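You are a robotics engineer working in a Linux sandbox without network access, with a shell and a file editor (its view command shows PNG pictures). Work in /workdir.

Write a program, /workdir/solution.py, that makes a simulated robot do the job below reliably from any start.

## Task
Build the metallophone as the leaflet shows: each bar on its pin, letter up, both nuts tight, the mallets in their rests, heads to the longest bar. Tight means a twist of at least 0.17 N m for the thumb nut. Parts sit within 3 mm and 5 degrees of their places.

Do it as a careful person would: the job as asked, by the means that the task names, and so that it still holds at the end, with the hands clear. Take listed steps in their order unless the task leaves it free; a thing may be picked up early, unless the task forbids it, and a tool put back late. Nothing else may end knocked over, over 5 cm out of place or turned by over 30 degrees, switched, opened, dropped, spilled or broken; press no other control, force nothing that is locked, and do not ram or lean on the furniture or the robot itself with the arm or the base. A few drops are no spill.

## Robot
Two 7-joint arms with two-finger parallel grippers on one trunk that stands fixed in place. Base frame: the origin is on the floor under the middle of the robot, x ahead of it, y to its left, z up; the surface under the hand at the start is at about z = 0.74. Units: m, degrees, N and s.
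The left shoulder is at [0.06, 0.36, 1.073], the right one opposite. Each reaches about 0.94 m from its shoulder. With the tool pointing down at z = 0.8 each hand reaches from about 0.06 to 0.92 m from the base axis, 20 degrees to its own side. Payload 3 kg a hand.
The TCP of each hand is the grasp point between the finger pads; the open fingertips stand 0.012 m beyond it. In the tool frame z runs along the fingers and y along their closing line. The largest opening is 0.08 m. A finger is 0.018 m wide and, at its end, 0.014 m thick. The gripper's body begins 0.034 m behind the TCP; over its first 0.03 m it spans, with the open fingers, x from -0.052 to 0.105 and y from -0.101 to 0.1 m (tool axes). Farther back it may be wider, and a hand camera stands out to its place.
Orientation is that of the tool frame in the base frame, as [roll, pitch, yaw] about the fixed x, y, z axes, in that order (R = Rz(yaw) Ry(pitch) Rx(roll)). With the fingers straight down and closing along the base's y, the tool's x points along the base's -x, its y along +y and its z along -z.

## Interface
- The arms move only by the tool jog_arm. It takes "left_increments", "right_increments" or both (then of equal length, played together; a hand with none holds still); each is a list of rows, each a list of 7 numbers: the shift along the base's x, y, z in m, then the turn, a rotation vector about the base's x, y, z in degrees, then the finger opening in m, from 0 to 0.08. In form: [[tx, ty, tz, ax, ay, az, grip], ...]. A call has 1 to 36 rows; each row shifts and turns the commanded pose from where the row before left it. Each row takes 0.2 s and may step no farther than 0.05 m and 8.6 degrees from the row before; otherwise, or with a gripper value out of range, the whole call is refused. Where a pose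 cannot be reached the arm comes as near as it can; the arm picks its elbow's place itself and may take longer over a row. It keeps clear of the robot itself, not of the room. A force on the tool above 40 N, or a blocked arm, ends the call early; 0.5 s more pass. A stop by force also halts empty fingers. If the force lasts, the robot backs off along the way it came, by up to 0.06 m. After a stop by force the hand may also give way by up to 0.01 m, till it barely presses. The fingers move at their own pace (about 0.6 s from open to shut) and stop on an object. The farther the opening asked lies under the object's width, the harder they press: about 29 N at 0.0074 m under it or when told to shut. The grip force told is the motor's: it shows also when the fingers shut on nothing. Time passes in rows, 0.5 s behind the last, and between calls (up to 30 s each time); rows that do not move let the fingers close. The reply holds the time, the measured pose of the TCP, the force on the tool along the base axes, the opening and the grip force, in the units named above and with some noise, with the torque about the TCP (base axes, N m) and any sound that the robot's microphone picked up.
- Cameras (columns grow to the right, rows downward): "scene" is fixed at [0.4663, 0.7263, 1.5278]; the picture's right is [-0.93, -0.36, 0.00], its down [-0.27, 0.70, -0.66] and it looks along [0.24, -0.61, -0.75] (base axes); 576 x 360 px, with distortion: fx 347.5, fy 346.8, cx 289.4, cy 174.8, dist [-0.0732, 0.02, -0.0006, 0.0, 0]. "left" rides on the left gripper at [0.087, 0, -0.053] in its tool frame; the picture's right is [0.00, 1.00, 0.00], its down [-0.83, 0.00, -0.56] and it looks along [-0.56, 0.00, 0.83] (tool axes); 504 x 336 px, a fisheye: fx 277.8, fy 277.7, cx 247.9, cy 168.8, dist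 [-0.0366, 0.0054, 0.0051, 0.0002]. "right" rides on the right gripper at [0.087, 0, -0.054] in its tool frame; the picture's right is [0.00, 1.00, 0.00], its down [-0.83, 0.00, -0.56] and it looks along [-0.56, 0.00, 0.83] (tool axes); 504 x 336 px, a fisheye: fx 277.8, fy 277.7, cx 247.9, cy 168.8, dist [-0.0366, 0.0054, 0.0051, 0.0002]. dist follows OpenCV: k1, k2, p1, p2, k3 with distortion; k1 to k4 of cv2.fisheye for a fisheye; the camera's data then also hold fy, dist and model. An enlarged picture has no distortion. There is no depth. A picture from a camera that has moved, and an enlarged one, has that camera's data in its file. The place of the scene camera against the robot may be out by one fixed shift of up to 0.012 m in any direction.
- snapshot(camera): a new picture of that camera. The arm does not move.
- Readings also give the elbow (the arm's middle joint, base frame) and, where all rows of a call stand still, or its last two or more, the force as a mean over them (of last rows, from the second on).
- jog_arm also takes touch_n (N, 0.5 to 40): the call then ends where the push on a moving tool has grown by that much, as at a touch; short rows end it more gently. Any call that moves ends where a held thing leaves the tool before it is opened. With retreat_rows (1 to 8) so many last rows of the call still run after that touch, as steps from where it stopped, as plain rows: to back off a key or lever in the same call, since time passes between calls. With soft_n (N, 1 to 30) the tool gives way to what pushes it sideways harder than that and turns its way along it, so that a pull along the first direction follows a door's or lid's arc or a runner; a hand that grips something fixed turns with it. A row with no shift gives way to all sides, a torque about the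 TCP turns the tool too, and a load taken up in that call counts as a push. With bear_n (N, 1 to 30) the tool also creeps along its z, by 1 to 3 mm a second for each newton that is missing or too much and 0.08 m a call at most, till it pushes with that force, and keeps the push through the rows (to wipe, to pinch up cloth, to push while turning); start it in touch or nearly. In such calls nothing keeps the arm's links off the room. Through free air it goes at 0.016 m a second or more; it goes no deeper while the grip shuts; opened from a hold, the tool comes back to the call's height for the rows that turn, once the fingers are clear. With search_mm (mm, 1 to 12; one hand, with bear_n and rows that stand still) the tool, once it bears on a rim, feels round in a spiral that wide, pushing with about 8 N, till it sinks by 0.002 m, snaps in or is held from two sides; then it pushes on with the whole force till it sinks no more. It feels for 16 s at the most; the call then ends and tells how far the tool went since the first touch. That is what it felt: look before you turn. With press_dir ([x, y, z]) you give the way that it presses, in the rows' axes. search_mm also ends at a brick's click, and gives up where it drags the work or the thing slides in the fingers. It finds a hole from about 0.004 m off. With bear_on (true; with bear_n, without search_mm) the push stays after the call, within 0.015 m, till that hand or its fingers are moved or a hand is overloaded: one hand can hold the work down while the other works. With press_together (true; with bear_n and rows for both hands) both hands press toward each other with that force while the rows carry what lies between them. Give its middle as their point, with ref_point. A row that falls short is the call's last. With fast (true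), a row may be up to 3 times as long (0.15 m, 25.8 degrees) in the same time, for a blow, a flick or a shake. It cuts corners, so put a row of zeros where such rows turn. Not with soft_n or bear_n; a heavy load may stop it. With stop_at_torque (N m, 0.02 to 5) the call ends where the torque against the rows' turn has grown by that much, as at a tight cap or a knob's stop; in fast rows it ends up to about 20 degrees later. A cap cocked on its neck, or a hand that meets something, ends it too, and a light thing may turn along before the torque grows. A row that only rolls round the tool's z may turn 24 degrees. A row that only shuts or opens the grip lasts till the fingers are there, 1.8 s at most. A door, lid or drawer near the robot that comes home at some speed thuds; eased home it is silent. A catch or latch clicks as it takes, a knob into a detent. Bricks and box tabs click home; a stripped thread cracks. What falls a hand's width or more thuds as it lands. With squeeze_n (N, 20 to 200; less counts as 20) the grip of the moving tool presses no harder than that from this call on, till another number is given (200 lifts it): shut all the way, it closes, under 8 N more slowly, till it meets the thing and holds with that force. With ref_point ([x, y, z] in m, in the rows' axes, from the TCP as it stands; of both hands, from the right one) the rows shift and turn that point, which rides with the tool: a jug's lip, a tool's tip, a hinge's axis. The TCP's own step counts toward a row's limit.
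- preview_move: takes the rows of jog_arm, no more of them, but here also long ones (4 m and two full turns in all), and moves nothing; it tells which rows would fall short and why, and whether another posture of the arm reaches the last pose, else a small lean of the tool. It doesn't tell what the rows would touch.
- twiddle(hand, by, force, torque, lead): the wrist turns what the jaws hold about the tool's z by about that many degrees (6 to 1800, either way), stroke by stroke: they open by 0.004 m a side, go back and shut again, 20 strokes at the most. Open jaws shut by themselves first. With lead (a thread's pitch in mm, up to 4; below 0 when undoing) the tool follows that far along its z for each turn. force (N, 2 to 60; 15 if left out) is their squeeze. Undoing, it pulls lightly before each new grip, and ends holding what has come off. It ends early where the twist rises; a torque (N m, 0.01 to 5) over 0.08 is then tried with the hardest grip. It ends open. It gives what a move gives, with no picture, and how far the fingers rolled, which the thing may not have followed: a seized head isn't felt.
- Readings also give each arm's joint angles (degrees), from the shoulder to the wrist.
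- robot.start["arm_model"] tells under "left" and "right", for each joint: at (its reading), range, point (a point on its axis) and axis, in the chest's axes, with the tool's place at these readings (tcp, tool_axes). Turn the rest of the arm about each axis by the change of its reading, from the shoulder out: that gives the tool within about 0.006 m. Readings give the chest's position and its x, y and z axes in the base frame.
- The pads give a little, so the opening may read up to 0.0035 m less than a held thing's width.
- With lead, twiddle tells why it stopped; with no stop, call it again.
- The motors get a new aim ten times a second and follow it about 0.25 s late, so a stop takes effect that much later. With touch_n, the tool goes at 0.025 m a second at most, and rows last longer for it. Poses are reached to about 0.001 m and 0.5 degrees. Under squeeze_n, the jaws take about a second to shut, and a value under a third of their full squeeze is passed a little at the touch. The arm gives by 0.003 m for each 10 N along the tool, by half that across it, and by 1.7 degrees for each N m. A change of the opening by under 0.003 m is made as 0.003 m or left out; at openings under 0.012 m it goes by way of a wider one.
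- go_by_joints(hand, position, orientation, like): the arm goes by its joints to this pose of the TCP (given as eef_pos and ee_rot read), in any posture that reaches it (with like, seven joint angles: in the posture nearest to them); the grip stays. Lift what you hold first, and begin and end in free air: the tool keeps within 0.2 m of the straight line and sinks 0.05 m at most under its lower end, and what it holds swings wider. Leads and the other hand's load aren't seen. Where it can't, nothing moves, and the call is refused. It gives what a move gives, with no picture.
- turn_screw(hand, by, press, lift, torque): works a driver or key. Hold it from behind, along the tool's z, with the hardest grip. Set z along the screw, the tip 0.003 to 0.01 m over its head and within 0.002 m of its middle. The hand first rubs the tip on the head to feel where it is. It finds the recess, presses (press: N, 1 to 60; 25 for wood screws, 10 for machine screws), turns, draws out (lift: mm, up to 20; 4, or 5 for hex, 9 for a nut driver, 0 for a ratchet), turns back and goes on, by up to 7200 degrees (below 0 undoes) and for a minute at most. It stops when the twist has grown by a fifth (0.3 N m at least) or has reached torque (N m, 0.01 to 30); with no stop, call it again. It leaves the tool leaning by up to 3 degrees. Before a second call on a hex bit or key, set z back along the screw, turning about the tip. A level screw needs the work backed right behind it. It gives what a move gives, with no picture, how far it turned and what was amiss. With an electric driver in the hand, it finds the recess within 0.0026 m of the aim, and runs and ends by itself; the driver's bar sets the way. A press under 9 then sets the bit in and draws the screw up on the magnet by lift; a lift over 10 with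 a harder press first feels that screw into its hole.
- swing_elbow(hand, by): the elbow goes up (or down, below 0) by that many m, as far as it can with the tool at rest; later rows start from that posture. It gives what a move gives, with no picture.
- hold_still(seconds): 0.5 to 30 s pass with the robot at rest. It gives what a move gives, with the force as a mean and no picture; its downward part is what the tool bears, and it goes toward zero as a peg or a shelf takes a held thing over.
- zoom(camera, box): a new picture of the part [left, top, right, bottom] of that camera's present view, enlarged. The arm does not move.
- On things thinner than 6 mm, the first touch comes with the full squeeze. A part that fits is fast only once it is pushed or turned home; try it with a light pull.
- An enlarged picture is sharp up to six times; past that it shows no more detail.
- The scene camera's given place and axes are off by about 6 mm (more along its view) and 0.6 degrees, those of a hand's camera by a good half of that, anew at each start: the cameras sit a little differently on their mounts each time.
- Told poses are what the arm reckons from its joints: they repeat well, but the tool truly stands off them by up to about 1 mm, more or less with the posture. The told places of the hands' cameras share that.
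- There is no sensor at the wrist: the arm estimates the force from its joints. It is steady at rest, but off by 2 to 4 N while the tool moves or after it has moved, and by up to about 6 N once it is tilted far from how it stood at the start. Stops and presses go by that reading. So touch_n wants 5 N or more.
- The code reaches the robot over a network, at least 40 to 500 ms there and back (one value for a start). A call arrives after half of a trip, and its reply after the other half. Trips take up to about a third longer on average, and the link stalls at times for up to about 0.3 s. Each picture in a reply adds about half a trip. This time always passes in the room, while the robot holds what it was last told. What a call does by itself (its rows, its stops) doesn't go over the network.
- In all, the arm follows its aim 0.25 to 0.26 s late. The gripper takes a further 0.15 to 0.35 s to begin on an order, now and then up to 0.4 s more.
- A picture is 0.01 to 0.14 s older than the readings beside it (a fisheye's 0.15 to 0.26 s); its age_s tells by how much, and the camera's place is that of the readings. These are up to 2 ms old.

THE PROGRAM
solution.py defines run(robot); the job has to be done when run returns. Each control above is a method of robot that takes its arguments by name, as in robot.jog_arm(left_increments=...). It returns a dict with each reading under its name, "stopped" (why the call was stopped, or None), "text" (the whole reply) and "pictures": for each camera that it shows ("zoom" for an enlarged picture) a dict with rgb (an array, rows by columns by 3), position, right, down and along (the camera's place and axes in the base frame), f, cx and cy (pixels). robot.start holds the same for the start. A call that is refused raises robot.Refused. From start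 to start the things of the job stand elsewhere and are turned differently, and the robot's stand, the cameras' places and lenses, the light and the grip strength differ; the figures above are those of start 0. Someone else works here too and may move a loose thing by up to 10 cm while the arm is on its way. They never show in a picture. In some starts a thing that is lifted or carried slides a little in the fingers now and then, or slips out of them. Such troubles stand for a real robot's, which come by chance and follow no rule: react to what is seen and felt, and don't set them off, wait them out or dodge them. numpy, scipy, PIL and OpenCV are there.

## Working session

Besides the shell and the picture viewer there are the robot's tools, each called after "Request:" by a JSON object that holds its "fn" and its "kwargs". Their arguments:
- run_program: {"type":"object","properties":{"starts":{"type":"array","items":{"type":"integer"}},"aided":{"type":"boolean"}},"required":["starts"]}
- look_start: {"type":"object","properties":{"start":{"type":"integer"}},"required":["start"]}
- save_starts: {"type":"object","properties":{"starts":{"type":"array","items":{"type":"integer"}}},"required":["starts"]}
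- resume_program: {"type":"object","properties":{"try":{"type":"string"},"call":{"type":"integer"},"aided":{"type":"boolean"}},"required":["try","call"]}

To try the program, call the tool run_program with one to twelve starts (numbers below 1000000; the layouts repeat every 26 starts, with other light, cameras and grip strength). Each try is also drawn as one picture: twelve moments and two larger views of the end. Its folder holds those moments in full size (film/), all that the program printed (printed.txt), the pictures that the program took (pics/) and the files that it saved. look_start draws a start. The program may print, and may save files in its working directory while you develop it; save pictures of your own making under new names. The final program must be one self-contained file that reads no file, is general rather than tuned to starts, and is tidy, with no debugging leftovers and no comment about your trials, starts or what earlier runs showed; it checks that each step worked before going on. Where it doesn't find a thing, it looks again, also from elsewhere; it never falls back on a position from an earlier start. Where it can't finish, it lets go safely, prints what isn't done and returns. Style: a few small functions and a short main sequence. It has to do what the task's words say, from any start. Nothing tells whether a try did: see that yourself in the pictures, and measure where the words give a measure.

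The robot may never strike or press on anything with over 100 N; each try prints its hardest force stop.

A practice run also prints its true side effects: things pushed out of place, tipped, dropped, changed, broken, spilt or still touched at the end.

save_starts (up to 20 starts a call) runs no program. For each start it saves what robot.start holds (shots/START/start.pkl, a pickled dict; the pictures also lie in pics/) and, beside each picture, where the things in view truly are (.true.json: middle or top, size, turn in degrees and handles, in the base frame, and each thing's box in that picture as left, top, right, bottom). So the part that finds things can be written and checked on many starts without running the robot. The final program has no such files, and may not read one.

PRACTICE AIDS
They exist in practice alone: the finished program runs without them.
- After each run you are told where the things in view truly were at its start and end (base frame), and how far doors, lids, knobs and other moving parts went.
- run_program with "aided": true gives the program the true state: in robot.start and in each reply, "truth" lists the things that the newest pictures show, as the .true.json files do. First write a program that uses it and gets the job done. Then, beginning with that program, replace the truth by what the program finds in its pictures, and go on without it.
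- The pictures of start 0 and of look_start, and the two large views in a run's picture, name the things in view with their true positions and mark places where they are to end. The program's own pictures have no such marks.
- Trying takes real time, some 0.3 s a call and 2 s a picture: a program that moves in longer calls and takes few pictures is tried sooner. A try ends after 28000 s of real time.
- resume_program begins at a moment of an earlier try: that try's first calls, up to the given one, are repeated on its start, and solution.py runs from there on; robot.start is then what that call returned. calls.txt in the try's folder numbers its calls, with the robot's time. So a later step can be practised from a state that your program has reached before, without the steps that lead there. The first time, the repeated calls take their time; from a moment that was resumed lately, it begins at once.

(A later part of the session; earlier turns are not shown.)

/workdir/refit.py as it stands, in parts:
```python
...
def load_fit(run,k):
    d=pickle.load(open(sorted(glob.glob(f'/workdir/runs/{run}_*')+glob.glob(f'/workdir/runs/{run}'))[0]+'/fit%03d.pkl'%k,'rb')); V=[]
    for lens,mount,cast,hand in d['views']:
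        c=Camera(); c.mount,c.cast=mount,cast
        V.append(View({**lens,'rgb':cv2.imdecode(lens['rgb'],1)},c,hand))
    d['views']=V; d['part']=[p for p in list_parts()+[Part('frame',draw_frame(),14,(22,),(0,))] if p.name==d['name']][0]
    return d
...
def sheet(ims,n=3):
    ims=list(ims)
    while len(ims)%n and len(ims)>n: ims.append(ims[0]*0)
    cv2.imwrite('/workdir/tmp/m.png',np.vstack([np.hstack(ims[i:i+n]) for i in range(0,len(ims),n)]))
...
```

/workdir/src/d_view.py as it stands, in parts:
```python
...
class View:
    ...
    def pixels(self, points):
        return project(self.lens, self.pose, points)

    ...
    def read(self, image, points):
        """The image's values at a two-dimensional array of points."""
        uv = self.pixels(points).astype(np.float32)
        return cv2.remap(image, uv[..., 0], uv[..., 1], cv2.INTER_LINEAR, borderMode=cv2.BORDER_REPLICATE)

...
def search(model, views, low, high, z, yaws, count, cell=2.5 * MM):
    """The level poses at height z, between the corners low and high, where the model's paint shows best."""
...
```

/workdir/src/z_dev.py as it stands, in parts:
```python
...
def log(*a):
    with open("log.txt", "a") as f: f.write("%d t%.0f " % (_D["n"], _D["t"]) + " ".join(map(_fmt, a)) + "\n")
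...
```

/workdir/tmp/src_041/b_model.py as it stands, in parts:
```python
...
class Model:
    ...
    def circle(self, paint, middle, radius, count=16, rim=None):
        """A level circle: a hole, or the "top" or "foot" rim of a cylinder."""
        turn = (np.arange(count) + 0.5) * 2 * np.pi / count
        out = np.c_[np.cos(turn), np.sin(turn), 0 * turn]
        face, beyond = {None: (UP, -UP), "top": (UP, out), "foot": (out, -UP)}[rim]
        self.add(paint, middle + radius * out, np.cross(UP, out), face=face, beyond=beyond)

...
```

Request:
{"fn": "run_program", "kwargs": {"starts": [27,1,2,3,6,8,12,14,20,22,24,25], "aided": true}}

```text
start 27: the program ran to its end; ended at 1260 s after 538 calls; force stops 0; side effects: none; picture: runs/044_start27/film.png
truly, at the start (base frame, m): metallophone frame middle [0.74, -0.007, 0.784], turned 175.0 degrees; pin rail middle [0.765, 0.338, 0.77], turned 0.0 degrees; keeper strip middle [0.755, -0.363, 0.759], turned 0.0 degrees; red tone bar middle [0.847, -0.252, 0.757], turned -90.0 degrees; orange tone bar middle [0.672, 0.285, 0.757], turned -90.0 degrees; yellow tone bar middle [0.857, 0.227, 0.757], turned -90.0 degrees; green tone bar middle [0.662, -0.31, 0.757], turned -90.0 degrees; teal tone bar middle [0.857, 0.285, 0.757], turned -90.0 degrees; blue tone bar middle [0.662, -0.252, 0.757], turned -90.0 degrees; purple tone bar middle [0.672, 0.227, 0.757], turned -90.0 degrees; white tone bar middle [0.847, -0.31, 0.757], turned -90.0 degrees; mallet middle [0.765, 0.384, 0.758], turned 180.0 degrees; mallet middle [0.755, -0.409, 0.758], turned -180.0 degrees; thumb nut middle [0.608, 0.381, 0.751], turned -180.0 degrees; thumb nut middle [0.598, -0.407, 0.751], turned -180.0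 degrees; pin rail tray middle [0.765, 0.303, 0.749], turned -90.0 degrees
truly, at the end (base frame, m): metallophone frame middle [0.68, -0.011, 0.784], turned -90.0 degrees; pin rail middle [0.752, -0.012, 0.79], turned -90.0 degrees; keeper strip middle [0.752, -0.012, 0.812], turned 90.0 degrees; red tone bar middle [0.711, 0.123, 0.791], turned -91.0 degrees; orange tone bar middle [0.714, 0.084, 0.791], turned -91.0 degrees; yellow tone bar middle [0.716, 0.045, 0.791], turned -90.0 degrees; green tone bar middle [0.717, 0.008, 0.791], turned -90.0 degrees; teal tone bar middle [0.719, -0.031, 0.791], turned -90.0 degrees; blue tone bar middle [0.721, -0.068, 0.791], turned -91.0 degrees; purple tone bar middle [0.723, -0.107, 0.791], turned -90.0 degrees; white tone bar middle [0.724, -0.145, 0.791], turned -90.0 degrees; mallet middle [0.766, 0.385, 0.758], turned 180.0 degrees; mallet middle [0.755, -0.409, 0.758], turned -180.0 degrees; thumb nut middle [0.752, 0.159, 0.827], turned 0.0 degrees; thumb nut middle [0.585, -0.406, 0.751], turned -176.0 degrees; pin rail tray middle [0.765, 0.304, 0.749], turned -90.0 degrees
Not done: row 1 steps farther than a row can; nothing moved. Not in place: thumb nut, mallet, mallet

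start 1: the program ran to its end; ended at 2001 s after 832 calls; force stops 0; side effects: none; picture: runs/044_start1/film.png
truly, at the start (base frame, m): metallophone frame middle [0.74, -0.007, 0.784], turned 175.0 degrees; pin rail middle [0.765, 0.338, 0.77], turned 0.0 degrees; keeper strip middle [0.755, -0.363, 0.759], turned 0.0 degrees; red tone bar middle [0.847, -0.252, 0.757], turned -90.0 degrees; orange tone bar middle [0.672, 0.285, 0.757], turned -90.0 degrees; yellow tone bar middle [0.857, 0.227, 0.757], turned -90.0 degrees; green tone bar middle [0.662, -0.31, 0.757], turned -90.0 degrees; teal tone bar middle [0.857, 0.285, 0.757], turned -90.0 degrees; blue tone bar middle [0.662, -0.252, 0.757], turned -90.0 degrees; purple tone bar middle [0.672, 0.227, 0.757], turned -90.0 degrees; white tone bar middle [0.847, -0.31, 0.757], turned -90.0 degrees; mallet middle [0.765, 0.384, 0.758], turned 180.0 degrees; mallet middle [0.755, -0.409, 0.758], turned -180.0 degrees; thumb nut middle [0.608, 0.381, 0.751], turned -180.0 degrees; thumb nut middle [0.598, -0.407, 0.751], turned -180.0 degrees; keeper tray middle [0.755, -0.328, 0.749], turned -90.0 degrees
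truly, at the end (base frame, m): metallophone frame middle [0.68, -0.011, 0.784], turned -90.0 degrees; pin rail middle [0.752, -0.011, 0.79], turned -90.0 degrees; keeper strip middle [0.753, -0.011, 0.812], turned 90.0 degrees; red tone bar middle [0.71, 0.123, 0.791], turned -90.0 degrees; orange tone bar middle [0.713, 0.083, 0.791], turned -90.0 degrees; yellow tone bar middle [0.714, 0.045, 0.791], turned -90.0 degrees; green tone bar middle [0.717, 0.009, 0.791], turned -90.0 degrees; teal tone bar middle [0.718, -0.03, 0.791], turned -90.0 degrees; blue tone bar middle [0.721, -0.067, 0.791], turned -90.0 degrees; purple tone bar middle [0.723, -0.106, 0.791], turned -90.0 degrees; white tone bar middle [0.724, -0.144, 0.791], turned -90.0 degrees; mallet middle [0.615, -0.012, 0.768], turned -90.0 degrees; mallet middle [0.586, -0.012, 0.768], turned -89.0 degrees; thumb nut middle [0.751, 0.159, 0.827], turned 0.0 degrees; thumb nut middle [0.753, -0.181, 0.827], turned 0.0 degrees; keeper tray middle [0.756, -0.328, 0.749], turned -90.0 degrees
The metallophone is built.

start 2: the program ran to its end; ended at 2834 s after 1384 calls; force stops 0; side effects: mp rail was dropped, not set down; mp bar1 was dropped, not set down; mp bar3 was dropped, not set down; picture: runs/044_start2/film.png
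truly, at the start (base frame, m): metallophone frame middle [0.758, 0.021, 0.784], turned -167.0 degrees; pin rail middle [0.765, 0.388, 0.77], turned 0.0 degrees; keeper strip middle [0.76, -0.328, 0.759], turned 1.0 degrees; red tone bar middle [0.851, -0.216, 0.757], turned -89.0 degrees; orange tone bar middle [0.672, 0.335, 0.757], turned -90.0 degrees; yellow tone bar middle [0.857, 0.277, 0.757], turned -90.0 degrees; green tone bar middle [0.667, -0.277, 0.757], turned -89.0 degrees; teal tone bar middle [0.857, 0.335, 0.757], turned -90.0 degrees; blue tone bar middle [0.665, -0.219, 0.757], turned -89.0 degrees; purple tone bar middle [0.672, 0.277, 0.757], turned -90.0 degrees; white tone bar middle [0.852, -0.274, 0.757], turned -89.0 degrees; mallet middle [0.765, 0.434, 0.758], turned 180.0 degrees; mallet middle [0.761, -0.374, 0.758], turned -179.0 degrees; thumb nut middle [0.608, 0.431, 0.751], turned -180.0 degrees; thumb nut middle [0.604, -0.374, 0.751], turned -179.0 degrees; pin rail tray middle [0.765, 0.353, 0.749], turned -90.0 degrees
truly, at the end (base frame, m): metallophone frame middle [0.679, 0.032, 0.784], turned -90.0 degrees; pin rail middle [0.752, 0.032, 0.79], turned -90.0 degrees; keeper strip middle [0.752, 0.032, 0.812], turned 90.0 degrees; red tone bar middle [0.711, 0.164, 0.791], turned -90.0 degrees; orange tone bar middle [0.666, 0.23, 0.743], turned -90.0 degrees; yellow tone bar middle [0.806, 0.222, 0.752], turned 104.0 degrees; green tone bar middle [0.675, -0.248, 0.757], turned -89.0 degrees; teal tone bar middle [0.719, 0.013, 0.791], turned -90.0 degrees; blue tone bar middle [0.666, -0.219, 0.757], turned -89.0 degrees; purple tone bar middle [0.723, -0.063, 0.791], turned -90.0 degrees; white tone bar middle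 [0.724, -0.102, 0.791], turned -90.0 degrees; mallet middle [0.616, 0.032, 0.768], turned -89.0 degrees; mallet middle [0.585, 0.031, 0.768], turned -90.0 degrees; thumb nut middle [0.751, 0.202, 0.827], turned 1.0 degrees; thumb nut middle [0.549, -0.09, 0.746], turned -177.0 degrees; pin rail tray middle [0.766, 0.353, 0.749], turned -90.0 degrees
The metallophone is built.

start 3: the program ran to its end; ended at 2825 s after 1808 calls; force stops 30, the hardest at 44 N; side effects: none; picture: runs/044_start3/film.png
truly, at the start (base frame, m): metallophone frame middle [0.76, 0.135, 0.784], turned -171.0 degrees; pin rail middle [0.765, 0.488, 0.77], turned 0.0 degrees; keeper strip middle [0.751, -0.232, 0.759], turned -4.0 degrees; red tone bar middle [0.85, -0.127, 0.757], turned -94.0 degrees; orange tone bar middle [0.673, 0.435, 0.757], turned -90.0 degrees; yellow tone bar middle [0.858, 0.377, 0.757], turned -90.0 degrees; green tone bar middle [0.662, -0.173, 0.757], turned -94.0 degrees; teal tone bar middle [0.858, 0.435, 0.757], turned -90.0 degrees; blue tone bar middle [0.665, -0.115, 0.757], turned -94.0 degrees; purple tone bar middle [0.673, 0.377, 0.757], turned -90.0 degrees; white tone bar middle [0.846, -0.185, 0.757], turned -94.0 degrees; mallet middle [0.765, 0.533, 0.758], turned 180.0 degrees; mallet middle [0.747, -0.277, 0.758], turned 176.0 degrees; thumb nut middle [0.608, 0.531, 0.751], turned 180.0 degrees; thumb nut middle [0.58, -0.118, 0.751], turned -152.0 degrees; pin rail tray middle [0.765, 0.453, 0.749], turned -90.0 degrees
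truly, at the end (base frame, m): metallophone frame middle [0.675, 0.131, 0.784], turned -89.0 degrees; pin rail middle [0.747, 0.132, 0.79], turned -89.0 degrees; keeper strip middle [0.611, 0.09, 0.773], turned 91.0 degrees; red tone bar middle [0.705, 0.264, 0.791], turned -90.0 degrees; orange tone bar middle [0.707, 0.227, 0.791], turned -89.0 degrees; yellow tone bar middle [0.71, 0.188, 0.791], turned -89.0 degrees; green tone bar middle [0.712, 0.151, 0.791], turned -90.0 degrees; teal tone bar middle [0.714, 0.112, 0.791], turned -89.0 degrees; blue tone bar middle [0.717, 0.075, 0.791], turned -89.0 degrees; purple tone bar middle [0.719, 0.037, 0.791], turned -89.0 degrees; white tone bar middle [0.721, -0.001, 0.791], turned -89.0 degrees; mallet middle [0.769, 0.509, 0.753], turned -177.0 degrees; mallet middle [0.581, 0.129, 0.768], turned -90.0 degrees; thumb nut middle [0.745, 0.302, 0.827], turned 0.0 degrees; thumb nut middle [0.749, -0.038, 0.827], turned 23.0 degrees; pin rail tray middle [0.765, 0.452, 0.749], turned -90.0 degrees
The metallophone is built.

start 6: the program ran to its end; ended at 749 s after 221 calls; force stops 0; side effects: none; picture: runs/044_start6/film.png
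truly, at the start (base frame, m): metallophone frame middle [0.769, -0.058, 0.784], turned -174.0 degrees; pin rail middle [0.765, 0.338, 0.77], turned 0.0 degrees; keeper strip middle [0.753, -0.367, 0.759], turned -1.0 degrees; red tone bar middle [0.847, -0.258, 0.757], turned -91.0 degrees; orange tone bar middle [0.673, 0.285, 0.757], turned -90.0 degrees; yellow tone bar middle [0.858, 0.227, 0.757], turned -90.0 degrees; green tone bar middle [0.661, -0.313, 0.757], turned -91.0 degrees; teal tone bar middle [0.858, 0.285, 0.757], turned -90.0 degrees; blue tone bar middle [0.662, -0.255, 0.757], turned -91.0 degrees; purple tone bar middle [0.673, 0.227, 0.757], turned -90.0 degrees; white tone bar middle [0.846, -0.316, 0.757], turned -91.0 degrees; mallet middle [0.765, 0.383, 0.758], turned 180.0 degrees; mallet middle [0.752, -0.413, 0.758], turned 179.0 degrees; thumb nut middle [0.608, 0.381, 0.751], turned 180.0 degrees; thumb nut middle [0.595, -0.408, 0.751], turned 179.0 degrees; keeper tray middle [0.753, -0.332, 0.749], turned -91.0 degrees
truly, at the end (base frame, m): metallophone frame middle [0.681, -0.014, 0.784], turned -90.0 degrees; pin rail middle [0.739, 0.116, 0.78], turned -47.0 degrees; keeper strip middle [0.753, -0.367, 0.759], turned -1.0 degrees; red tone bar middle [0.847, -0.258, 0.757], turned -91.0 degrees; orange tone bar middle [0.673, 0.285, 0.757], turned -90.0 degrees; yellow tone bar middle [0.858, 0.227, 0.757], turned -90.0 degrees; green tone bar middle [0.661, -0.313, 0.757], turned -91.0 degrees; teal tone bar middle [0.858, 0.285, 0.757], turned -90.0 degrees; blue tone bar middle [0.662, -0.255, 0.757], turned -91.0 degrees; purple tone bar middle [0.673, 0.227, 0.757], turned -90.0 degrees; white tone bar middle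 [0.846, -0.316, 0.757], turned -91.0 degrees; mallet middle [0.765, 0.383, 0.758], turned 180.0 degrees; mallet middle [0.752, -0.413, 0.758], turned 179.0 degrees; thumb nut middle [0.608, 0.381, 0.751], turned 180.0 degrees; thumb nut middle [0.595, -0.408, 0.751], turned 179.0 degrees; keeper tray middle [0.753, -0.332, 0.749], turned -91.0 degrees
Not done: the pin rail is nowhere to be seen. Not in place: pin rail, red bar, orange bar, yellow bar, green bar, teal bar, blue bar, purple bar, white bar, keeper strip, thumb nut, thumb nut, mallet, mallet

start 8: the program ran to its end; ended at 3350 s after 1568 calls; force stops 2, the hardest at 40 N; side effects: mp keeper on the floor; picture: runs/044_start8/film.png
truly, at the start (base frame, m): metallophone frame middle [0.77, 0.011, 0.784], turned 172.0 degrees; pin rail middle [0.765, 0.438, 0.77], turned 0.0 degrees; keeper strip middle [0.765, -0.278, 0.759], turned 0.0 degrees; red tone bar middle [0.857, -0.167, 0.757], turned -90.0 degrees; orange tone bar middle [0.672, 0.385, 0.757], turned -90.0 degrees; yellow tone bar middle [0.857, 0.327, 0.757], turned -90.0 degrees; green tone bar middle [0.672, -0.225, 0.757], turned -90.0 degrees; teal tone bar middle [0.857, 0.385, 0.757], turned -90.0 degrees; blue tone bar middle [0.672, -0.167, 0.757], turned -90.0 degrees; purple tone bar middle [0.672, 0.327, 0.757], turned -90.0 degrees; white tone bar middle [0.857, -0.225, 0.757], turned -90.0 degrees; mallet middle [0.765, 0.484, 0.758], turned 180.0 degrees; mallet middle [0.765, -0.324, 0.758], turned -180.0 degrees; thumb nut middle [0.608, 0.481, 0.751], turned -180.0 degrees; thumb nut middle [0.608, -0.321, 0.751], turned -180.0 degrees; pin rail tray middle [0.765, 0.403, 0.749],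 turned -90.0 degrees
truly, at the end (base frame, m): metallophone frame middle [0.681, 0.069, 0.784], turned -89.0 degrees; pin rail middle [0.754, 0.071, 0.79], turned 91.0 degrees; keeper strip middle [-0.108, -0.24, 0.044], turned -160.0 degrees; red tone bar middle [0.711, 0.204, 0.791], turned -89.0 degrees; orange tone bar middle [0.678, 0.305, 0.757], turned 99.0 degrees; yellow tone bar middle [0.716, 0.128, 0.791], turned -89.0 degrees; green tone bar middle [0.718, 0.09, 0.791], turned -90.0 degrees; teal tone bar middle [0.72, 0.052, 0.791], turned -90.0 degrees; blue tone bar middle [0.683, -0.128, 0.75], turned -90.0 degrees; purple tone bar middle [0.671, 0.332, 0.757], turned -81.0 degrees; white tone bar middle [0.727, -0.063, 0.791], turned -89.0 degrees; mallet middle [0.587, 0.067, 0.768], turned -90.0 degrees; mallet middle [0.59, -0.569, 0.744], turned 124.0 degrees; thumb nut middle [0.751, 0.24, 0.827], turned 2.0 degrees; thumb nut middle [0.755, -0.1, 0.827], turned 3.0 degrees; pin rail tray middle [0.765, 0.403, 0.749], turned -90.0 degrees
The metallophone is built.

start 12: the program ran to its end; ended at 3019 s after 1347 calls; force stops 1, the hardest at 40 N; side effects: none; picture: runs/044_start12/film.png
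truly, at the start (base frame, m): metallophone frame middle [0.78, 0.125, 0.784], turned -92.0 degrees; pin rail middle [0.765, 0.488, 0.77], turned 0.0 degrees; keeper strip middle [0.775, -0.239, 0.759], turned 1.0 degrees; red tone bar middle [0.865, -0.126, 0.757], turned -89.0 degrees; orange tone bar middle [0.673, 0.435, 0.757], turned -90.0 degrees; yellow tone bar middle [0.858, 0.377, 0.757], turned -90.0 degrees; green tone bar middle [0.681, -0.187, 0.757], turned -89.0 degrees; teal tone bar middle [0.858, 0.435, 0.757], turned -90.0 degrees; blue tone bar middle [0.68, -0.129, 0.757], turned -89.0 degrees; purple tone bar middle [0.673, 0.377, 0.757], turned -90.0 degrees; white tone bar middle [0.866, -0.184, 0.757], turned -89.0 degrees; mallet middle [0.765, 0.533, 0.758], turned 180.0 degrees; mallet middle [0.775, -0.284, 0.758], turned -179.0 degrees; thumb nut middle [0.586, 0.532, 0.752], turned 166.0 degrees; thumb nut middle [0.618, -0.284, 0.751], turned -179.0 degrees; keeper tray middle [0.774, -0.204, 0.749], turned -89.0 degrees
truly, at the end (base frame, m): metallophone frame middle [0.68, 0.123, 0.784], turned -90.0 degrees; pin rail middle [0.752, 0.124, 0.79], turned -90.0 degrees; keeper strip middle [0.753, 0.124, 0.812], turned 90.0 degrees; red tone bar middle [0.744, -0.086, 0.75], turned -76.0 degrees; orange tone bar middle [0.714, 0.218, 0.791], turned -90.0 degrees; yellow tone bar middle [0.716, 0.181, 0.791], turned -90.0 degrees; green tone bar middle [0.717, 0.143, 0.791], turned -90.0 degrees; teal tone bar middle [0.719, 0.105, 0.791], turned -90.0 degrees; blue tone bar middle [0.719, 0.066, 0.791], turned -87.0 degrees; purple tone bar middle [0.689, 0.256, 0.791], turned -94.0 degrees; white tone bar middle [0.723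, -0.009, 0.791], turned -90.0 degrees; mallet middle [0.616, 0.123, 0.768], turned -90.0 degrees; mallet middle [0.586, 0.123, 0.768], turned -90.0 degrees; thumb nut middle [0.755, 0.32, 0.746], turned -13.0 degrees; thumb nut middle [0.752, -0.047, 0.827], turned 0.0 degrees; pin rail tray middle [0.767, 0.453, 0.749], turned -90.0 degrees
The metallophone is built.

start 14: the program ran to its end; ended at 1950 s after 964 calls; force stops 1, the hardest at 40 N; side effects: none; picture: runs/044_start14/film.png
truly, at the start (base frame, m): metallophone frame middle [0.781, 0.071, 0.784], turned -91.0 degrees; pin rail middle [0.765, 0.438, 0.77], turned 0.0 degrees; keeper strip middle [0.749, -0.284, 0.759], turned -1.0 degrees; red tone bar middle [0.842, -0.173, 0.757], turned -91.0 degrees; orange tone bar middle [0.673, 0.385, 0.757], turned -90.0 degrees; yellow tone bar middle [0.858, 0.327, 0.757], turned -90.0 degrees; green tone bar middle [0.657, -0.23, 0.757], turned -91.0 degrees; teal tone bar middle [0.858, 0.385, 0.757], turned -90.0 degrees; blue tone bar middle [0.657, -0.172, 0.757], turned -91.0 degrees; purple tone bar middle [0.673, 0.327, 0.757], turned -90.0 degrees; white tone bar middle [0.842, -0.231, 0.757], turned -91.0 degrees; mallet middle [0.765, 0.483, 0.758], turned 180.0 degrees; mallet middle [0.748, -0.329, 0.758], turned 179.0 degrees; thumb nut middle [0.608, 0.481, 0.751], turned 180.0 degrees; thumb nut middle [0.591, -0.325, 0.751], turned 179.0 degrees; keeper tray middle [0.749, -0.249, 0.749], turned -91.0 degrees
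truly, at the end (base frame, m): metallophone frame middle [0.68, 0.078, 0.784], turned -90.0 degrees; pin rail middle [0.752, 0.077, 0.79], turned -90.0 degrees; keeper strip middle [0.752, 0.077, 0.812], turned 90.0 degrees; red tone bar middle [0.711, 0.211, 0.791], turned -92.0 degrees; orange tone bar middle [0.713, 0.173, 0.791], turned -90.0 degrees; yellow tone bar middle [0.808, 0.277, 0.743], turned 89.0 degrees; green tone bar middle [0.717, 0.097, 0.791], turned -90.0 degrees; teal tone bar middle [0.718, 0.059, 0.791], turned -90.0 degrees; blue tone bar middle [0.72, 0.021, 0.791], turned -91.0 degrees; purple tone bar middle [0.723, -0.018, 0.791], turned -90.0 degrees; white tone bar middle [0.724, -0.056, 0.791], turned -90.0 degrees; mallet middle [0.616, 0.076, 0.768], turned -90.0 degrees; mallet middle [0.586, 0.076, 0.768], turned -90.0 degrees; thumb nut middle [0.752, 0.248, 0.827], turned 0.0 degrees; thumb nut middle [0.752, -0.092, 0.827], turned 32.0 degrees; pin rail tray middle [0.769, 0.403, 0.749], turned -90.0 degrees
The metallophone is built.

start 20: the program ran to its end; ended at 2457 s after 1199 calls; force stops 0; side effects: none; picture: runs/044_start20/film.png
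truly, at the start (base frame, m): metallophone frame middle [0.803, 0.082, 0.784], turned -91.0 degrees; pin rail middle [0.765, 0.438, 0.77], turned 0.0 degrees; keeper strip middle [0.763, -0.273, 0.759], turned 2.0 degrees; red tone bar middle [0.852, -0.159, 0.757], turned -88.0 degrees; orange tone bar middle [0.672, 0.385, 0.757], turned -90.0 degrees; yellow tone bar middle [0.857, 0.327, 0.757], turned -90.0 degrees; green tone bar middle [0.669, -0.223, 0.757], turned -88.0 degrees; teal tone bar middle [0.857, 0.385, 0.757], turned -90.0 degrees; blue tone bar middle [0.667, -0.165, 0.757], turned -88.0 degrees; purple tone bar middle [0.672, 0.327, 0.757], turned -90.0 degrees; white tone bar middle [0.854, -0.217, 0.757], turned -88.0 degrees; mallet middle [0.765, 0.484, 0.758], turned 180.0 degrees; mallet middle [0.765, -0.319, 0.758], turned -178.0 degrees; thumb nut middle [0.608, 0.481, 0.751], turned -180.0 degrees; thumb nut middle [0.608, -0.322, 0.751], turned -178.0 degrees; keeper tray middle [0.762, -0.238, 0.749], turned -88.0 degrees
truly, at the end (base frame, m): metallophone frame middle [0.681, 0.083, 0.784], turned -90.0 degrees; pin rail middle [0.753, 0.083, 0.79], turned 90.0 degrees; keeper strip middle [0.753, 0.083, 0.812], turned 90.0 degrees; red tone bar middle [0.712, 0.216, 0.791], turned -90.0 degrees; orange tone bar middle [0.714, 0.179, 0.791], turned -90.0 degrees; yellow tone bar middle [0.716, 0.139, 0.791], turned -90.0 degrees; green tone bar middle [0.718, 0.102, 0.791], turned -90.0 degrees; teal tone bar middle [0.72, 0.063, 0.791], turned -90.0 degrees; blue tone bar middle [0.674, -0.116, 0.743], turned 90.0 degrees; purple tone bar middle [0.723, -0.012, 0.791], turned -90.0 degrees; white tone bar middle [0.725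, -0.05, 0.791], turned -90.0 degrees; mallet middle [0.618, 0.082, 0.768], turned -90.0 degrees; mallet middle [0.587, 0.083, 0.768], turned -90.0 degrees; thumb nut middle [0.753, 0.253, 0.827], turned 82.0 degrees; thumb nut middle [0.753, -0.087, 0.827], turned 36.0 degrees; pin rail tray middle [0.765, 0.403, 0.749], turned -90.0 degrees
solution.py:1184: UserWarning: Gimbal lock detected. Setting third angle to zero since it is not possible to uniquely determine all angles.
  log("handed", taker.width, taker.at, taker.force, giver.force, taker.joints)  #dev
The metallophone is built.

start 22: the program ran to its end; ended at 2398 s after 1132 calls; force stops 0; side effects: mp bar3 on the floor; picture: runs/044_start22/film.png
truly, at the start (base frame, m): metallophone frame middle [0.767, 0.074, 0.784], turned -86.0 degrees; pin rail middle [0.765, 0.438, 0.77], turned 0.0 degrees; keeper strip middle [0.755, -0.286, 0.759], turned 1.0 degrees; red tone bar middle [0.846, -0.174, 0.757], turned -89.0 degrees; orange tone bar middle [0.673, 0.385, 0.757], turned -90.0 degrees; yellow tone bar middle [0.858, 0.327, 0.757], turned -90.0 degrees; green tone bar middle [0.662, -0.233, 0.757], turned -89.0 degrees; teal tone bar middle [0.858, 0.385, 0.757], turned -90.0 degrees; blue tone bar middle [0.661, -0.175, 0.757], turned -89.0 degrees; purple tone bar middle [0.673, 0.327, 0.757], turned -90.0 degrees; white tone bar middle [0.847, -0.232, 0.757], turned -89.0 degrees; mallet middle [0.765, 0.483, 0.758], turned 180.0 degrees; mallet middle [0.755, -0.331, 0.758], turned -179.0 degrees; thumb nut middle [0.608, 0.481, 0.751], turned 180.0 degrees; thumb nut middle [0.598, -0.33, 0.751], turned -179.0 degrees; keeper tray middle [0.754, -0.251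, 0.749], turned -89.0 degrees
truly, at the end (base frame, m): metallophone frame middle [0.68, 0.076, 0.784], turned -90.0 degrees; pin rail middle [0.753, 0.076, 0.79], turned 90.0 degrees; keeper strip middle [0.753, 0.075, 0.812], turned 90.0 degrees; red tone bar middle [0.712, 0.209, 0.791], turned -90.0 degrees; orange tone bar middle [0.714, 0.17, 0.791], turned -90.0 degrees; yellow tone bar middle [0.716, 0.133, 0.791], turned -90.0 degrees; green tone bar middle [0.446, -0.088, 0.003], turned -137.0 degrees; teal tone bar middle [0.719, 0.057, 0.791], turned -90.0 degrees; blue tone bar middle [0.722, 0.021, 0.791], turned -91.0 degrees; purple tone bar middle [0.723, -0.019, 0.791], turned -90.0 degrees; white tone bar middle [0.724, -0.057, 0.791], turned -90.0 degrees; mallet middle [0.617, 0.076, 0.768], turned -90.0 degrees; mallet middle [0.586, 0.076, 0.768], turned -90.0 degrees; thumb nut middle [0.719, 0.276, 0.746], turned -56.0 degrees; thumb nut middle [0.753, -0.094, 0.827], turned -23.0 degrees; pin rail tray middle [0.765, 0.403, 0.749], turned -90.0 degrees
The metallophone is built.

start 24: the program ran to its end; ended at 2109 s after 940 calls; force stops 0; side effects: none; picture: runs/044_start24/film.png
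truly, at the start (base frame, m): metallophone frame middle [0.774, -0.041, 0.784], turned -180.0 degrees; pin rail middle [0.765, 0.388, 0.77], turned 0.0 degrees; keeper strip middle [0.748, -0.338, 0.759], turned 1.0 degrees; red tone bar middle [0.839, -0.225, 0.757], turned -89.0 degrees; orange tone bar middle [0.672, 0.335, 0.757], turned -90.0 degrees; yellow tone bar middle [0.857, 0.277, 0.757], turned -90.0 degrees; green tone bar middle [0.655, -0.286, 0.757], turned -89.0 degrees; teal tone bar middle [0.857, 0.335, 0.757], turned -90.0 degrees; blue tone bar middle [0.654, -0.228, 0.757], turned -89.0 degrees; purple tone bar middle [0.672, 0.277, 0.757], turned -90.0 degrees; white tone bar middle [0.84, -0.283, 0.757], turned -89.0 degrees; mallet middle [0.765, 0.434, 0.758], turned 180.0 degrees; mallet middle [0.749, -0.383, 0.758], turned -179.0 degrees; thumb nut middle [0.608, 0.431, 0.751], turned -180.0 degrees; thumb nut middle [0.592, -0.383, 0.751], turned -179.0 degrees; keeper tray middle [0.748, -0.303, 0.749], turned -89.0 degrees
truly, at the end (base frame, m): metallophone frame middle [0.68, 0.025, 0.784], turned -90.0 degrees; pin rail middle [0.752, 0.024, 0.79], turned 90.0 degrees; keeper strip middle [0.752, 0.024, 0.812], turned 90.0 degrees; red tone bar middle [0.712, 0.157, 0.791], turned -90.0 degrees; orange tone bar middle [0.713, 0.12, 0.791], turned -90.0 degrees; yellow tone bar middle [0.716, 0.081, 0.791], turned -91.0 degrees; green tone bar middle [0.716, 0.044, 0.791], turned -91.0 degrees; teal tone bar middle [0.719, 0.005, 0.791], turned -90.0 degrees; blue tone bar middle [0.721, -0.032, 0.791], turned -91.0 degrees; purple tone bar middle [0.722, -0.07, 0.791], turned -90.0 degrees; white tone bar middle [0.724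, -0.108, 0.791], turned -90.0 degrees; mallet middle [0.615, 0.023, 0.768], turned -90.0 degrees; mallet middle [0.586, 0.024, 0.768], turned -90.0 degrees; thumb nut middle [0.751, 0.195, 0.827], turned 23.0 degrees; thumb nut middle [0.752, -0.145, 0.827], turned 3.0 degrees; pin rail tray middle [0.765, 0.354, 0.749], turned -90.0 degrees
The metallophone is built.

start 25: the program ran to its end; ended at 2169 s after 998 calls; force stops 3, the hardest at 40 N; side effects: none; picture: runs/044_start25/film.png
truly, at the start (base frame, m): metallophone frame middle [0.791, 0.076, 0.784], turned -88.0 degrees; pin rail middle [0.765, 0.438, 0.77], turned 0.0 degrees; keeper strip middle [0.769, -0.281, 0.759], turned 1.0 degrees; red tone bar middle [0.86, -0.168, 0.757], turned -89.0 degrees; orange tone bar middle [0.673, 0.385, 0.757], turned -90.0 degrees; yellow tone bar middle [0.858, 0.327, 0.757], turned -90.0 degrees; green tone bar middle [0.676, -0.23, 0.757], turned -89.0 degrees; teal tone bar middle [0.858, 0.385, 0.757], turned -90.0 degrees; blue tone bar middle [0.674, -0.172, 0.757], turned -89.0 degrees; purple tone bar middle [0.673, 0.327, 0.757], turned -90.0 degrees; white tone bar middle [0.861, -0.226, 0.757], turned -89.0 degrees; mallet middle [0.765, 0.483, 0.758], turned 180.0 degrees; mallet middle [0.77, -0.327, 0.758], turned -179.0 degrees; thumb nut middle [0.608, 0.481, 0.751], turned 180.0 degrees; thumb nut middle [0.613, -0.327, 0.751], turned -179.0 degrees; keeper tray middle [0.769, -0.246, 0.749], turned -89.0 degrees
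truly, at the end (base frame, m): metallophone frame middle [0.68, 0.079, 0.784], turned -90.0 degrees; pin rail middle [0.752, 0.079, 0.79], turned -90.0 degrees; keeper strip middle [0.752, 0.079, 0.812], turned 90.0 degrees; red tone bar middle [0.709, 0.211, 0.791], turned -91.0 degrees; orange tone bar middle [0.713, 0.174, 0.791], turned -90.0 degrees; yellow tone bar middle [0.715, 0.135, 0.791], turned -90.0 degrees; green tone bar middle [0.716, 0.098, 0.791], turned -90.0 degrees; teal tone bar middle [0.718, 0.06, 0.791], turned -90.0 degrees; blue tone bar middle [0.72, 0.023, 0.791], turned -90.0 degrees; purple tone bar middle [0.722, -0.016, 0.791], turned -90.0 degrees; white tone bar middle [0.724, -0.054, 0.791], turned -90.0 degrees; mallet middle [0.616, 0.078, 0.768], turned -90.0 degrees; mallet middle [0.586, 0.078, 0.768], turned -90.0 degrees; thumb nut middle [0.752, 0.249, 0.827], turned 1.0 degrees; thumb nut middle [0.753, -0.091, 0.827], turned 36.0 degrees; pin rail tray middle [0.765, 0.403, 0.749], turned -90.0 degrees
The metallophone is built.
```

```bash
cd /workdir; for d in runs/044_*; do echo "## $(basename $d) drops $(grep -c DROPPED $d/log.txt) handed $(grep -c handed $d/log.txt)"; grep -E "FAILED" $d/log.txt | cut -c1-120; done
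```

```text
## 044_start1 drops 7 handed 0
## 044_start12 drops 6 handed 1
359 t931 FAILED red bar the red bar isn't in its place
826 t1899 FAILED purple bar the purple bar isn't in its place
1129 t2558 FAILED thumb nut the thumb nut can't be made out
## 044_start14 drops 6 handed 0
486 t968 FAILED yellow bar the yellow bar isn't in its place
## 044_start2 drops 9 handed 0
392 t857 FAILED orange bar the orange bar can't be made out
480 t1040 FAILED yellow bar the yellow bar is nowhere to be seen
713 t1584 FAILED green bar the green bar isn't in its place
982 t2129 FAILED blue bar the blue bar isn't in its place
1260 t2652 FAILED thumb nut a thumb nut is stuck fast to its tray
## 044_start20 drops 9 handed 1
723 t1533 FAILED blue bar the blue bar isn't in its place
## 044_start22 drops 9 handed 1
545 t1251 FAILED green bar the green bar is nowhere to be seen
913 t1958 FAILED thumb nut the thumb nut can't be made out
## 044_start24 drops 8 handed 1
## 044_start25 drops 9 handed 2
## 044_start27 drops 3 handed 0
## 044_start3 drops 8 handed 0
759 t1444 FAILED keeper strip the keeper strip isn't in its place
1743 t2727 FAILED mallet the mallet isn't in its place
## 044_start6 drops 1 handed 0
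220 t734 FAILED pin rail the pin rail is nowhere to be seen
## 044_start8 drops 9 handed 0
301 t676 FAILED orange bar the orange bar can't be made out
636 t1429 FAILED blue bar the blue bar isn't in its place
824 t1758 FAILED purple bar the purple bar isn't in its place
1296 t2754 FAILED keeper strip the keeper strip isn't in its place
```

```bash
cd /workdir && cat > seg.py <<'E'
import sys,re,glob
run,key=sys.argv[1],sys.argv[2]; n=int(sys.argv[3]) if len(sys.argv)>3 else 25; skip=int(sys.argv[4]) if len(sys.argv)>4 else 0
L=open(f'/workdir/runs/{run}/log.txt').read().split('\n')
end=[i for i,l in enumerate(L) if key in l][0]; start=max(i for i in range(end) if '=====' in L[i])
S=L[start:end+1]; d=[i for i,l in enumerate(S) if 'DROPPED' in l or 'left the tool' in l]
S=[l for l in S[(d[0] if d else 0):] if not re.search(r'fit#\d+ (frame|pin rail 0.[6-9])|letter| held |align|CHECKP|dev drop',l)]
for l in S[skip:skip+n]:
    l=re.sub(r' t\d+ +',' ',l); l=re.sub(r' d \([^)]*\)','',l); l=re.sub(r'\] \[[^|]*\]$',']',l); l=l.replace('the force on the tool changed by as much as was asked; the','touch').replace('jog_arm stopped in ','').replace('-0.0','0').replace('.0 ',' ')
    print(l[:130])
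print('...',len(S))
E
tail -5 runs/044_start27/log.txt | cut -c1-200; python3 seg.py 044_start12 "FAILED red" 16; python3 seg.py 044_start14 "FAILED yellow" 16;  python3 seg.py 044_start20 "FAILED blue" 16; python3 seg.py 044_start8 "FAILED blue" 12
```

```text
527 t1237   fit#132 thumb nut 0.97 [597.6 -406.0 744.7|0.0 0.1 -0.0] d (0.8 0.7 1.6 0 0 -0) err (-0.4 1 0.2) tilt 0
532 t1244   fit#133 thumb nut 0.96 [597.4 -406.9 746.0|-0.5 0.5 -0.0] d (-0.1 -0.8 1.2 -0.6 0.4 -0) err (-0.5 0.2 1.5) tilt 0
535 t1254 gripped 0.0242 [0.2 0.1 -15.0|-0.6 0.7 90.0] (-0.2 -0.1 -0.2 0.2 0.1 0) (0.9 0.2 -0.1)
536 t1256 STOP jog_arm stopped in row 7 (right hand): the held thing left the tool; the commanded pose is now the measured one
537 t1260 END real 3010
168 MISHAP red bar the hand didn't get there
172 recognise red bar 0.53 [734.9 -107.3 754.5|-0.9 1.6 -6.6] err (1 3.7 -0.5) tilt 31
189 recognise red bar 1 [738 -112.5 742.5|-0.3 1.5 -3.1] err (4.1 -1.5 -12.5) tilt 31
193 fit#21 red bar 0.49 [737.5 -109.9 745.3|-0.3 2.6 -2.6] err (3.6 1.2 -9.7) tilt 31
196 recognise red bar 0.95 [738.9 -109.9 741.1|-0.7 0.7 -2.6] err (4.9 1.1 -13.9) tilt 31
199 fit#23 red bar 0.51 [736.2 -109.9 745.0|-0.6 1 -2.7] err (2.2 1.2 -10) tilt 31
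199 face red bar (25.19 0.57)
199 choose red bar 490 left [-25 0 14.7|0 -12 0.0] [712.3 257.6 788.1|0 0 -0.2]
199 DETOUR [698.8 -109.9 870.0|0 0 180.0] [711.2 -108.7 870.0|0 -12 -2.7]
205 fit#24 red bar 0.58 [736 -109.5 744.8|-0.5 1 -2.8] err (2 1.5 -10.2) tilt 31
210 fit#25 red bar 0.53 [735.7 -109.7 747.7|-0.7 2.6 -2.6] err (1.8 1.3 -7.3) tilt 31
212 STOP row 7 (left hand): touch c
212 blocked (2.6 -0.3 10.6 0 -0 0.2) (-0.9 -0.4 2)
212 MISHAP red bar the fingers met something
217 recognise red bar 1.15 [732.2 -107.9 755.5|-11.9 -0.7 0.1] err (-1.8 2.7 0.4) tilt 30
220 fit#27 red bar 0.72 [729.4 -102.3 764.7|-15.3 2.4 -1.4] err (-4.4 8.5 9.6) tilt 30
... 81
281 DROPPED yellow bar [776.1 216.7 870.1|-0.1 -12.2 0.2]
285 recognise yellow bar 0.83 [774.4 280.9 741.3|1.3 -0.1 -1.0] err (-33.6 3.8 1.3) tilt 180
288 fit#56 yellow bar 0.33 [769.2 285.3 751.7|-1.5 0.1 -1.0] err (-38.8 8.3 11.7) tilt 180
291 recognise yellow bar 0.9 [807.7 273.7 733.7|12.6 -3.2 0.9] err (-0.5 -3.9 -6.4) tilt 180
294 fit#58 yellow bar 0.44 [807 275.5 736.9|13.8 -2.1 0.2] err (-1.1 -2.2 -3.2) tilt 180
297 recognise yellow bar 0.87 [807.4 275 735.3|13.1 -2.4 0.5] err (-0.7 -2.7 -4.8) tilt 180
300 fit#60 yellow bar 0.36 [806.8 275.3 737.0|14.2 -1.4 -0.1] err (-1.3 -2.4 -3.1) tilt 180
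303 recognise yellow bar 1.27 [807.6 277.9 739.4|0.4 0.2 -0.7] err (-0.4 0.9 -0.6) tilt 180
306 fit#62 yellow bar 0.72 [807.5 276.9 738.9|0.6 0.2 -1.0] err (-0.5 -0.1 -1.1) tilt 180
306 face yellow bar (3.56 0.41)
306 choose yellow bar 83 left [12 0 13.5|0 0 0.0] [807.5 276.9 738.9|0 0 -1.0]
310 fit#63 yellow bar 1 [806.8 277.3 738.6|0.7 -0.2 -0.9] err (-1.2 0.3 -1.4) tilt 180
315 fit#64 yellow bar 0.78 [807.1 277.7 739.5|0.9 -0.5 -0.8] err (-1 0.7 -0.5) tilt 180
317 STOP row 7 (left hand): touch c
317 blocked (0.2 0.3 12.7 0.1 -0.1 -0.1) (-1.3 -0.9 0.8)
317 MISHAP yellow bar the fingers met something
... 94
413 DROPPED blue bar [685.8 -100.4 869.8|0 -12 1.1]
417 recognise blue bar 0.66 [674.2 -116.3 738.6|-1.3 2.3 -178.9] err (0.1 -0.4 -1.4) tilt 180
420 fit#93 blue bar 0.66 [674.1 -116.7 738.9|-1 1.9 -179.0] err (0 -0.7 -1.1) tilt 180
420 face blue bar (2.77 0.47)
420 choose blue bar 539 left [0 0 12.7|0 -22 0.0] [674.1 -116.7 738.9|0 0 1.0]
424 fit#94 blue bar 0.85 [674 -116.1 738.1|1.1 -0.2 0] err (-0 -0.1 -1.9) tilt 180
429 fit#95 blue bar 0.94 [674.1 -115.9 738.4|1.2 -0.3 0.1] err (0.1 -0 -1.6) tilt 180
431 STOP row 6 (left hand): touch c
431 blocked (5.2 -0.7 13.7 -0.1 0.1 -0.3) (1.9 0 0.7)
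431 MISHAP blue bar the fingers met something
436 recognise blue bar 0 None 
453 recognise blue bar 1.26 [671.1 -115.9 746.4|0.6 -3.1 179.7] err (-2.7 0.1 6.4) tilt 180
456 fit#97 blue bar 0.64 [672 -115.6 744.4|0.6 -2.3 -180.0] err (-1.9 0.4 4.4) tilt 180
456 face blue bar (1.16 1.06)
456 choose blue bar 427 left [0 0 15.4|0 -30 0.0] [672 -115.6 744.4|0 0 0.0]
456 DETOUR [671.2 -115.8 870.0|0 0 -180.0] [672 -115.6 870.0|0 -30 0.0]
... 97
435 DROPPED blue bar [689 -101.6 869.7|-0.3 0 -0.1]
439 recognise blue bar 0.62 [685.9 -125.8 753.9|2.9 0.2 0.1] err (2.9 2.1 7.9) tilt 34
456 recognise blue bar 0.84 [688.5 -127.9 733.9|-0.9 0 0.1] err (5.5 0.1 -12.1) tilt 34
460 fit#101 blue bar 0.66 [683.7 -128.5 734.3|-0.9 -0.4 -0.1] err (0.7 -0.4 -11.8) tilt 34
460 face blue bar (19.71 3.58)
460 choose blue bar 544 left [-12 0 16.7|0 -30 0.0] [720.9 23.5 787.9|0 0 -0.2]
460 DETOUR [688.4 -127.9 870.0|0 -0.1 180.0] [671.7 -128.4 870.0|0 -30 -0.1]
466 fit#102 blue bar 0.59 [684 -128.7 734.2|-0.9 -0.2 -0.3] err (1 -0.6 -11.8) tilt 34
471 fit#103 blue bar 0.54 [684.3 -128.7 735.7|-1 0.9 -0.2] err (1.3 -0.7 -10.3) tilt 34
473 STOP row 5 (left hand): touch c
473 blocked (6.8 -0.4 11.7 -0 0.1 -0) (0.8 2.6 -0.6)
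473 MISHAP blue bar the fingers met something
... 84
```

```bash
cd /workdir && cat > wide.py <<'E'
from refit import *
ims=[]
for a in sys.argv[1:]:
    run,k=a.split(':'); d=load_fit(run,int(k)); v=[v for v in d['views'] if v.lens.get('model')=='fisheye'][-1]
    im=np.clip(v.lens['rgb'][...,::-1]*1.25,0,255).astype(np.uint8).copy()
    c=v.pixels(d['T'][:3,3]); x,y=int(np.clip(c[0]-168,0,504-336)),0
    im=np.ascontiguousarray(im[:,x:x+336]); cv2.circle(im,(int(c[0]-x),int(c[1])),3,(255,0,255),-1); cv2.putText(im,a[4:],(4,16),0,0.5,(255,255,255),1); ims.append(im)
sheet(ims,4)
E
for a in "044_start2 FAILED.orange" "044_start2 FAILED.yellow" "044_start2 FAILED.green" "044_start2 FAILED.blue" "044_start12 FAILED.purple" "044_start8 FAILED.orange" "044_start8 FAILED.purple"; do set -- $a; echo "## $a"; python3 seg.py $1 "$(echo $2 | tr . ' ')" 7; done
```

```text
## 044_start2 FAILED.orange
177 DROPPED orange bar [708.9 145.7 869.9|0.1 -0.1 0.4]
181 recognise orange bar 0.45 [773.7 427.7 748.5|0.6 -0.7 0.2] err (107.7 197.7 8.5) tilt 0
197 recognise orange bar 0.5 [949.1 -508.5 748.7|2.9 2.6 131.8] err (283.1 -738.3 8.7) tilt 0
201 recognise orange bar 1.01 [656.7 230.7 757.3|-0.3 5.7 0.4] err (-9 0.7 17.3) tilt 0
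204 fit#30 orange bar 0.81 [660 230.4 748.9|-0.5 3.1 0.9] err (-5.8 0.4 8.9) tilt 0
204 face orange bar (20.64 2.37)
204 choose orange bar 117 left [-25 0 14.7|0 -12 0.0] [713.4 128.3 787.1|0 0 0.8]
... 63
## 044_start2 FAILED.yellow
408 DROPPED yellow bar [776.9 170.6 870.0|-0.1 -11.9 0.4]
412 recognise yellow bar 0.47 [806.7 217.3 750.8|-0.1 -3 -20.7] err (0.5 -4.6 1.8) tilt 90
429 recognise yellow bar 0.37 [648.2 -337.6 748.8|0.3 1.9 33.8] err (-157.7 -559.5 -0.2) tilt 90
432 recognise yellow bar 0.54 [808.2 220 752.1|0.2 0 -20.3] err (2.2 -2 3.1) tilt 90
435 recognise yellow bar 0.41 [651.4 -338.6 749.9|-1.8 -0.6 -143.1] err (-154.5 -560.6 0.9) tilt 90
452 recognise yellow bar 0.54 [708 218.3 793.7|0.7 -0.7 -165.0] err (-98 -3.7 44.7) tilt 90
455 recognise yellow bar 0.5 [705 218.1 796.6|0.9 0.5 -165.6] err (-101.1 -3.8 47.6) tilt 90
... 11
## 044_start2 FAILED.green
496 DROPPED green bar [676.4 -216.9 870.1|0 0.1 1.2]
500 recognise green bar 1.23 [673.3 -249.6 760.0|1 -2.1 1.4] err (2.1 -0.6 6) tilt 0
504 fit#63 green bar 0.39 [681 -254.5 742.6|5.6 -2.5 3.0] err (9.9 -5.8 -11.4) tilt 0
507 recognise green bar 1.11 [671.6 -248.6 751.4|-3.3 -0.1 1.6] err (0.5 0.5 -2.6) tilt 0
510 fit#65 green bar 0.96 [672.4 -248.6 752.0|-0.2 -0.3 1.8] err (1.4 0.4 -2) tilt 0
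510 face green bar (17.99 0.38)
510 choose green bar 332 right [0 0 11.0|0 0 0.0] [715.2 53 787.7|0 0 0.4]
... 91
## 044_start2 FAILED.blue
770 ===== blue bar
770 choose blue bar 206 right [0 0 14.8|0 0 0.0] [720.3 -24 787.6|0 0 0.7]
775 fit#121 blue bar 0.86 [665.6 -218.4 754.1|-1.1 -0.4 1.3] err (-0.5 -0.4 0.1) tilt 0
780 fit#122 blue bar 0.89 [665.8 -218.4 754.2|-0.5 -0.2 1.3] err (-0.2 -0.4 0.2) tilt 0
782 blocked (0.6 -0.5 3 -0.2 -0.2 0) (-0.7 -1.7 7.2)
782 MISHAP blue bar the fingers met something
787 recognise blue bar 1.12 [668.5 -218 758.6|-0.6 -2 1.4] err (2.4 -0 4.6) tilt 0
... 90
## 044_start12 FAILED.purple
669 DROPPED purple bar [684.1 202.5 870.7|-0.1 -12 -0.5]
673 recognise purple bar 0.79 [691.1 259.4 791.7|1.8 0.1 -2.8] err (2.1 3.3 3.7) tilt 3
676 fit#144 purple bar 0.92 [688.4 256.9 788.0|1.4 1.9 -3.9] err (-0.5 0.8 -0) tilt 3
676 face purple bar (15.35 1.91)
676 choose purple bar 244 left [0 0 11.0|0 0 0.0] [721.5 28.5 787.6|0 0 0]
679 fit#145 purple bar 0.86 [688.6 257.1 787.3|0.7 2.5 -4.0] err (-0.3 1.1 -0.7) tilt 3
683 fit#146 purple bar 0.95 [688.5 257 787.3|0.4 2.4 -4.0] err (-0.4 1 -0.7) tilt 3
... 84
## 044_start8 FAILED.orange
201 DROPPED orange bar [704.4 217.2 869.9|0.1 0 0.1]
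205 recognise orange bar 1.03 [659.3 296 720.9|3.3 -3.8 -170.2] err (-15.5 -10.8 -35.1) tilt 158
208 fit#35 orange bar 0.47 [658 305.1 723.5|-1.9 -4.2 -168.8] err (-16.7 -2 -32.5) tilt 158
211 recognise orange bar 0.97 [672 306.5 747.0|-4.1 0.8 -169.1] err (-3 -0.7 -9) tilt 158
214 fit#37 orange bar 0.56 [674.5 306.8 747.5|-4 0.2 -169.2] err (-0.4 -0.4 -8.6) tilt 158
214 face orange bar (0.69 0.63)
214 choose orange bar 603 left [0 0 12.2|0 -12 0.0] [674.5 306.8 747.5|-4 0.2 -169.2]
... 41
## 044_start8 FAILED.purple
637 ===== purple bar
637 choose purple bar 31 left [-12 0 12.2|0 -12 0.0] [722.8 -14.4 788.1|0 0 -0.2]
641 fit#138 purple bar 0.81 [670.7 331.4 752.2|0.6 0.6 9.1] err (-0.3 -0.7 -1.8) tilt 0
646 fit#139 purple bar 0.8 [670.6 331.4 751.8|0.4 1.4 9.2] err (-0.3 -0.6 -2.2) tilt 0
648 STOP row 6 (left hand): touch c
648 blocked (3.2 -0.4 13.5 -0.2 0 -0.2) (-0.4 1.4 -2.6)
648 MISHAP purple bar the fingers met something
... 90
```

```bash
cd /workdir && python3 wide.py 044_start12:23 044_start14:62 044_start20:93 044_start8:101 044_start2:30 044_start2:65 044_start12:144 044_start8:37
```

```text
(no output)
```

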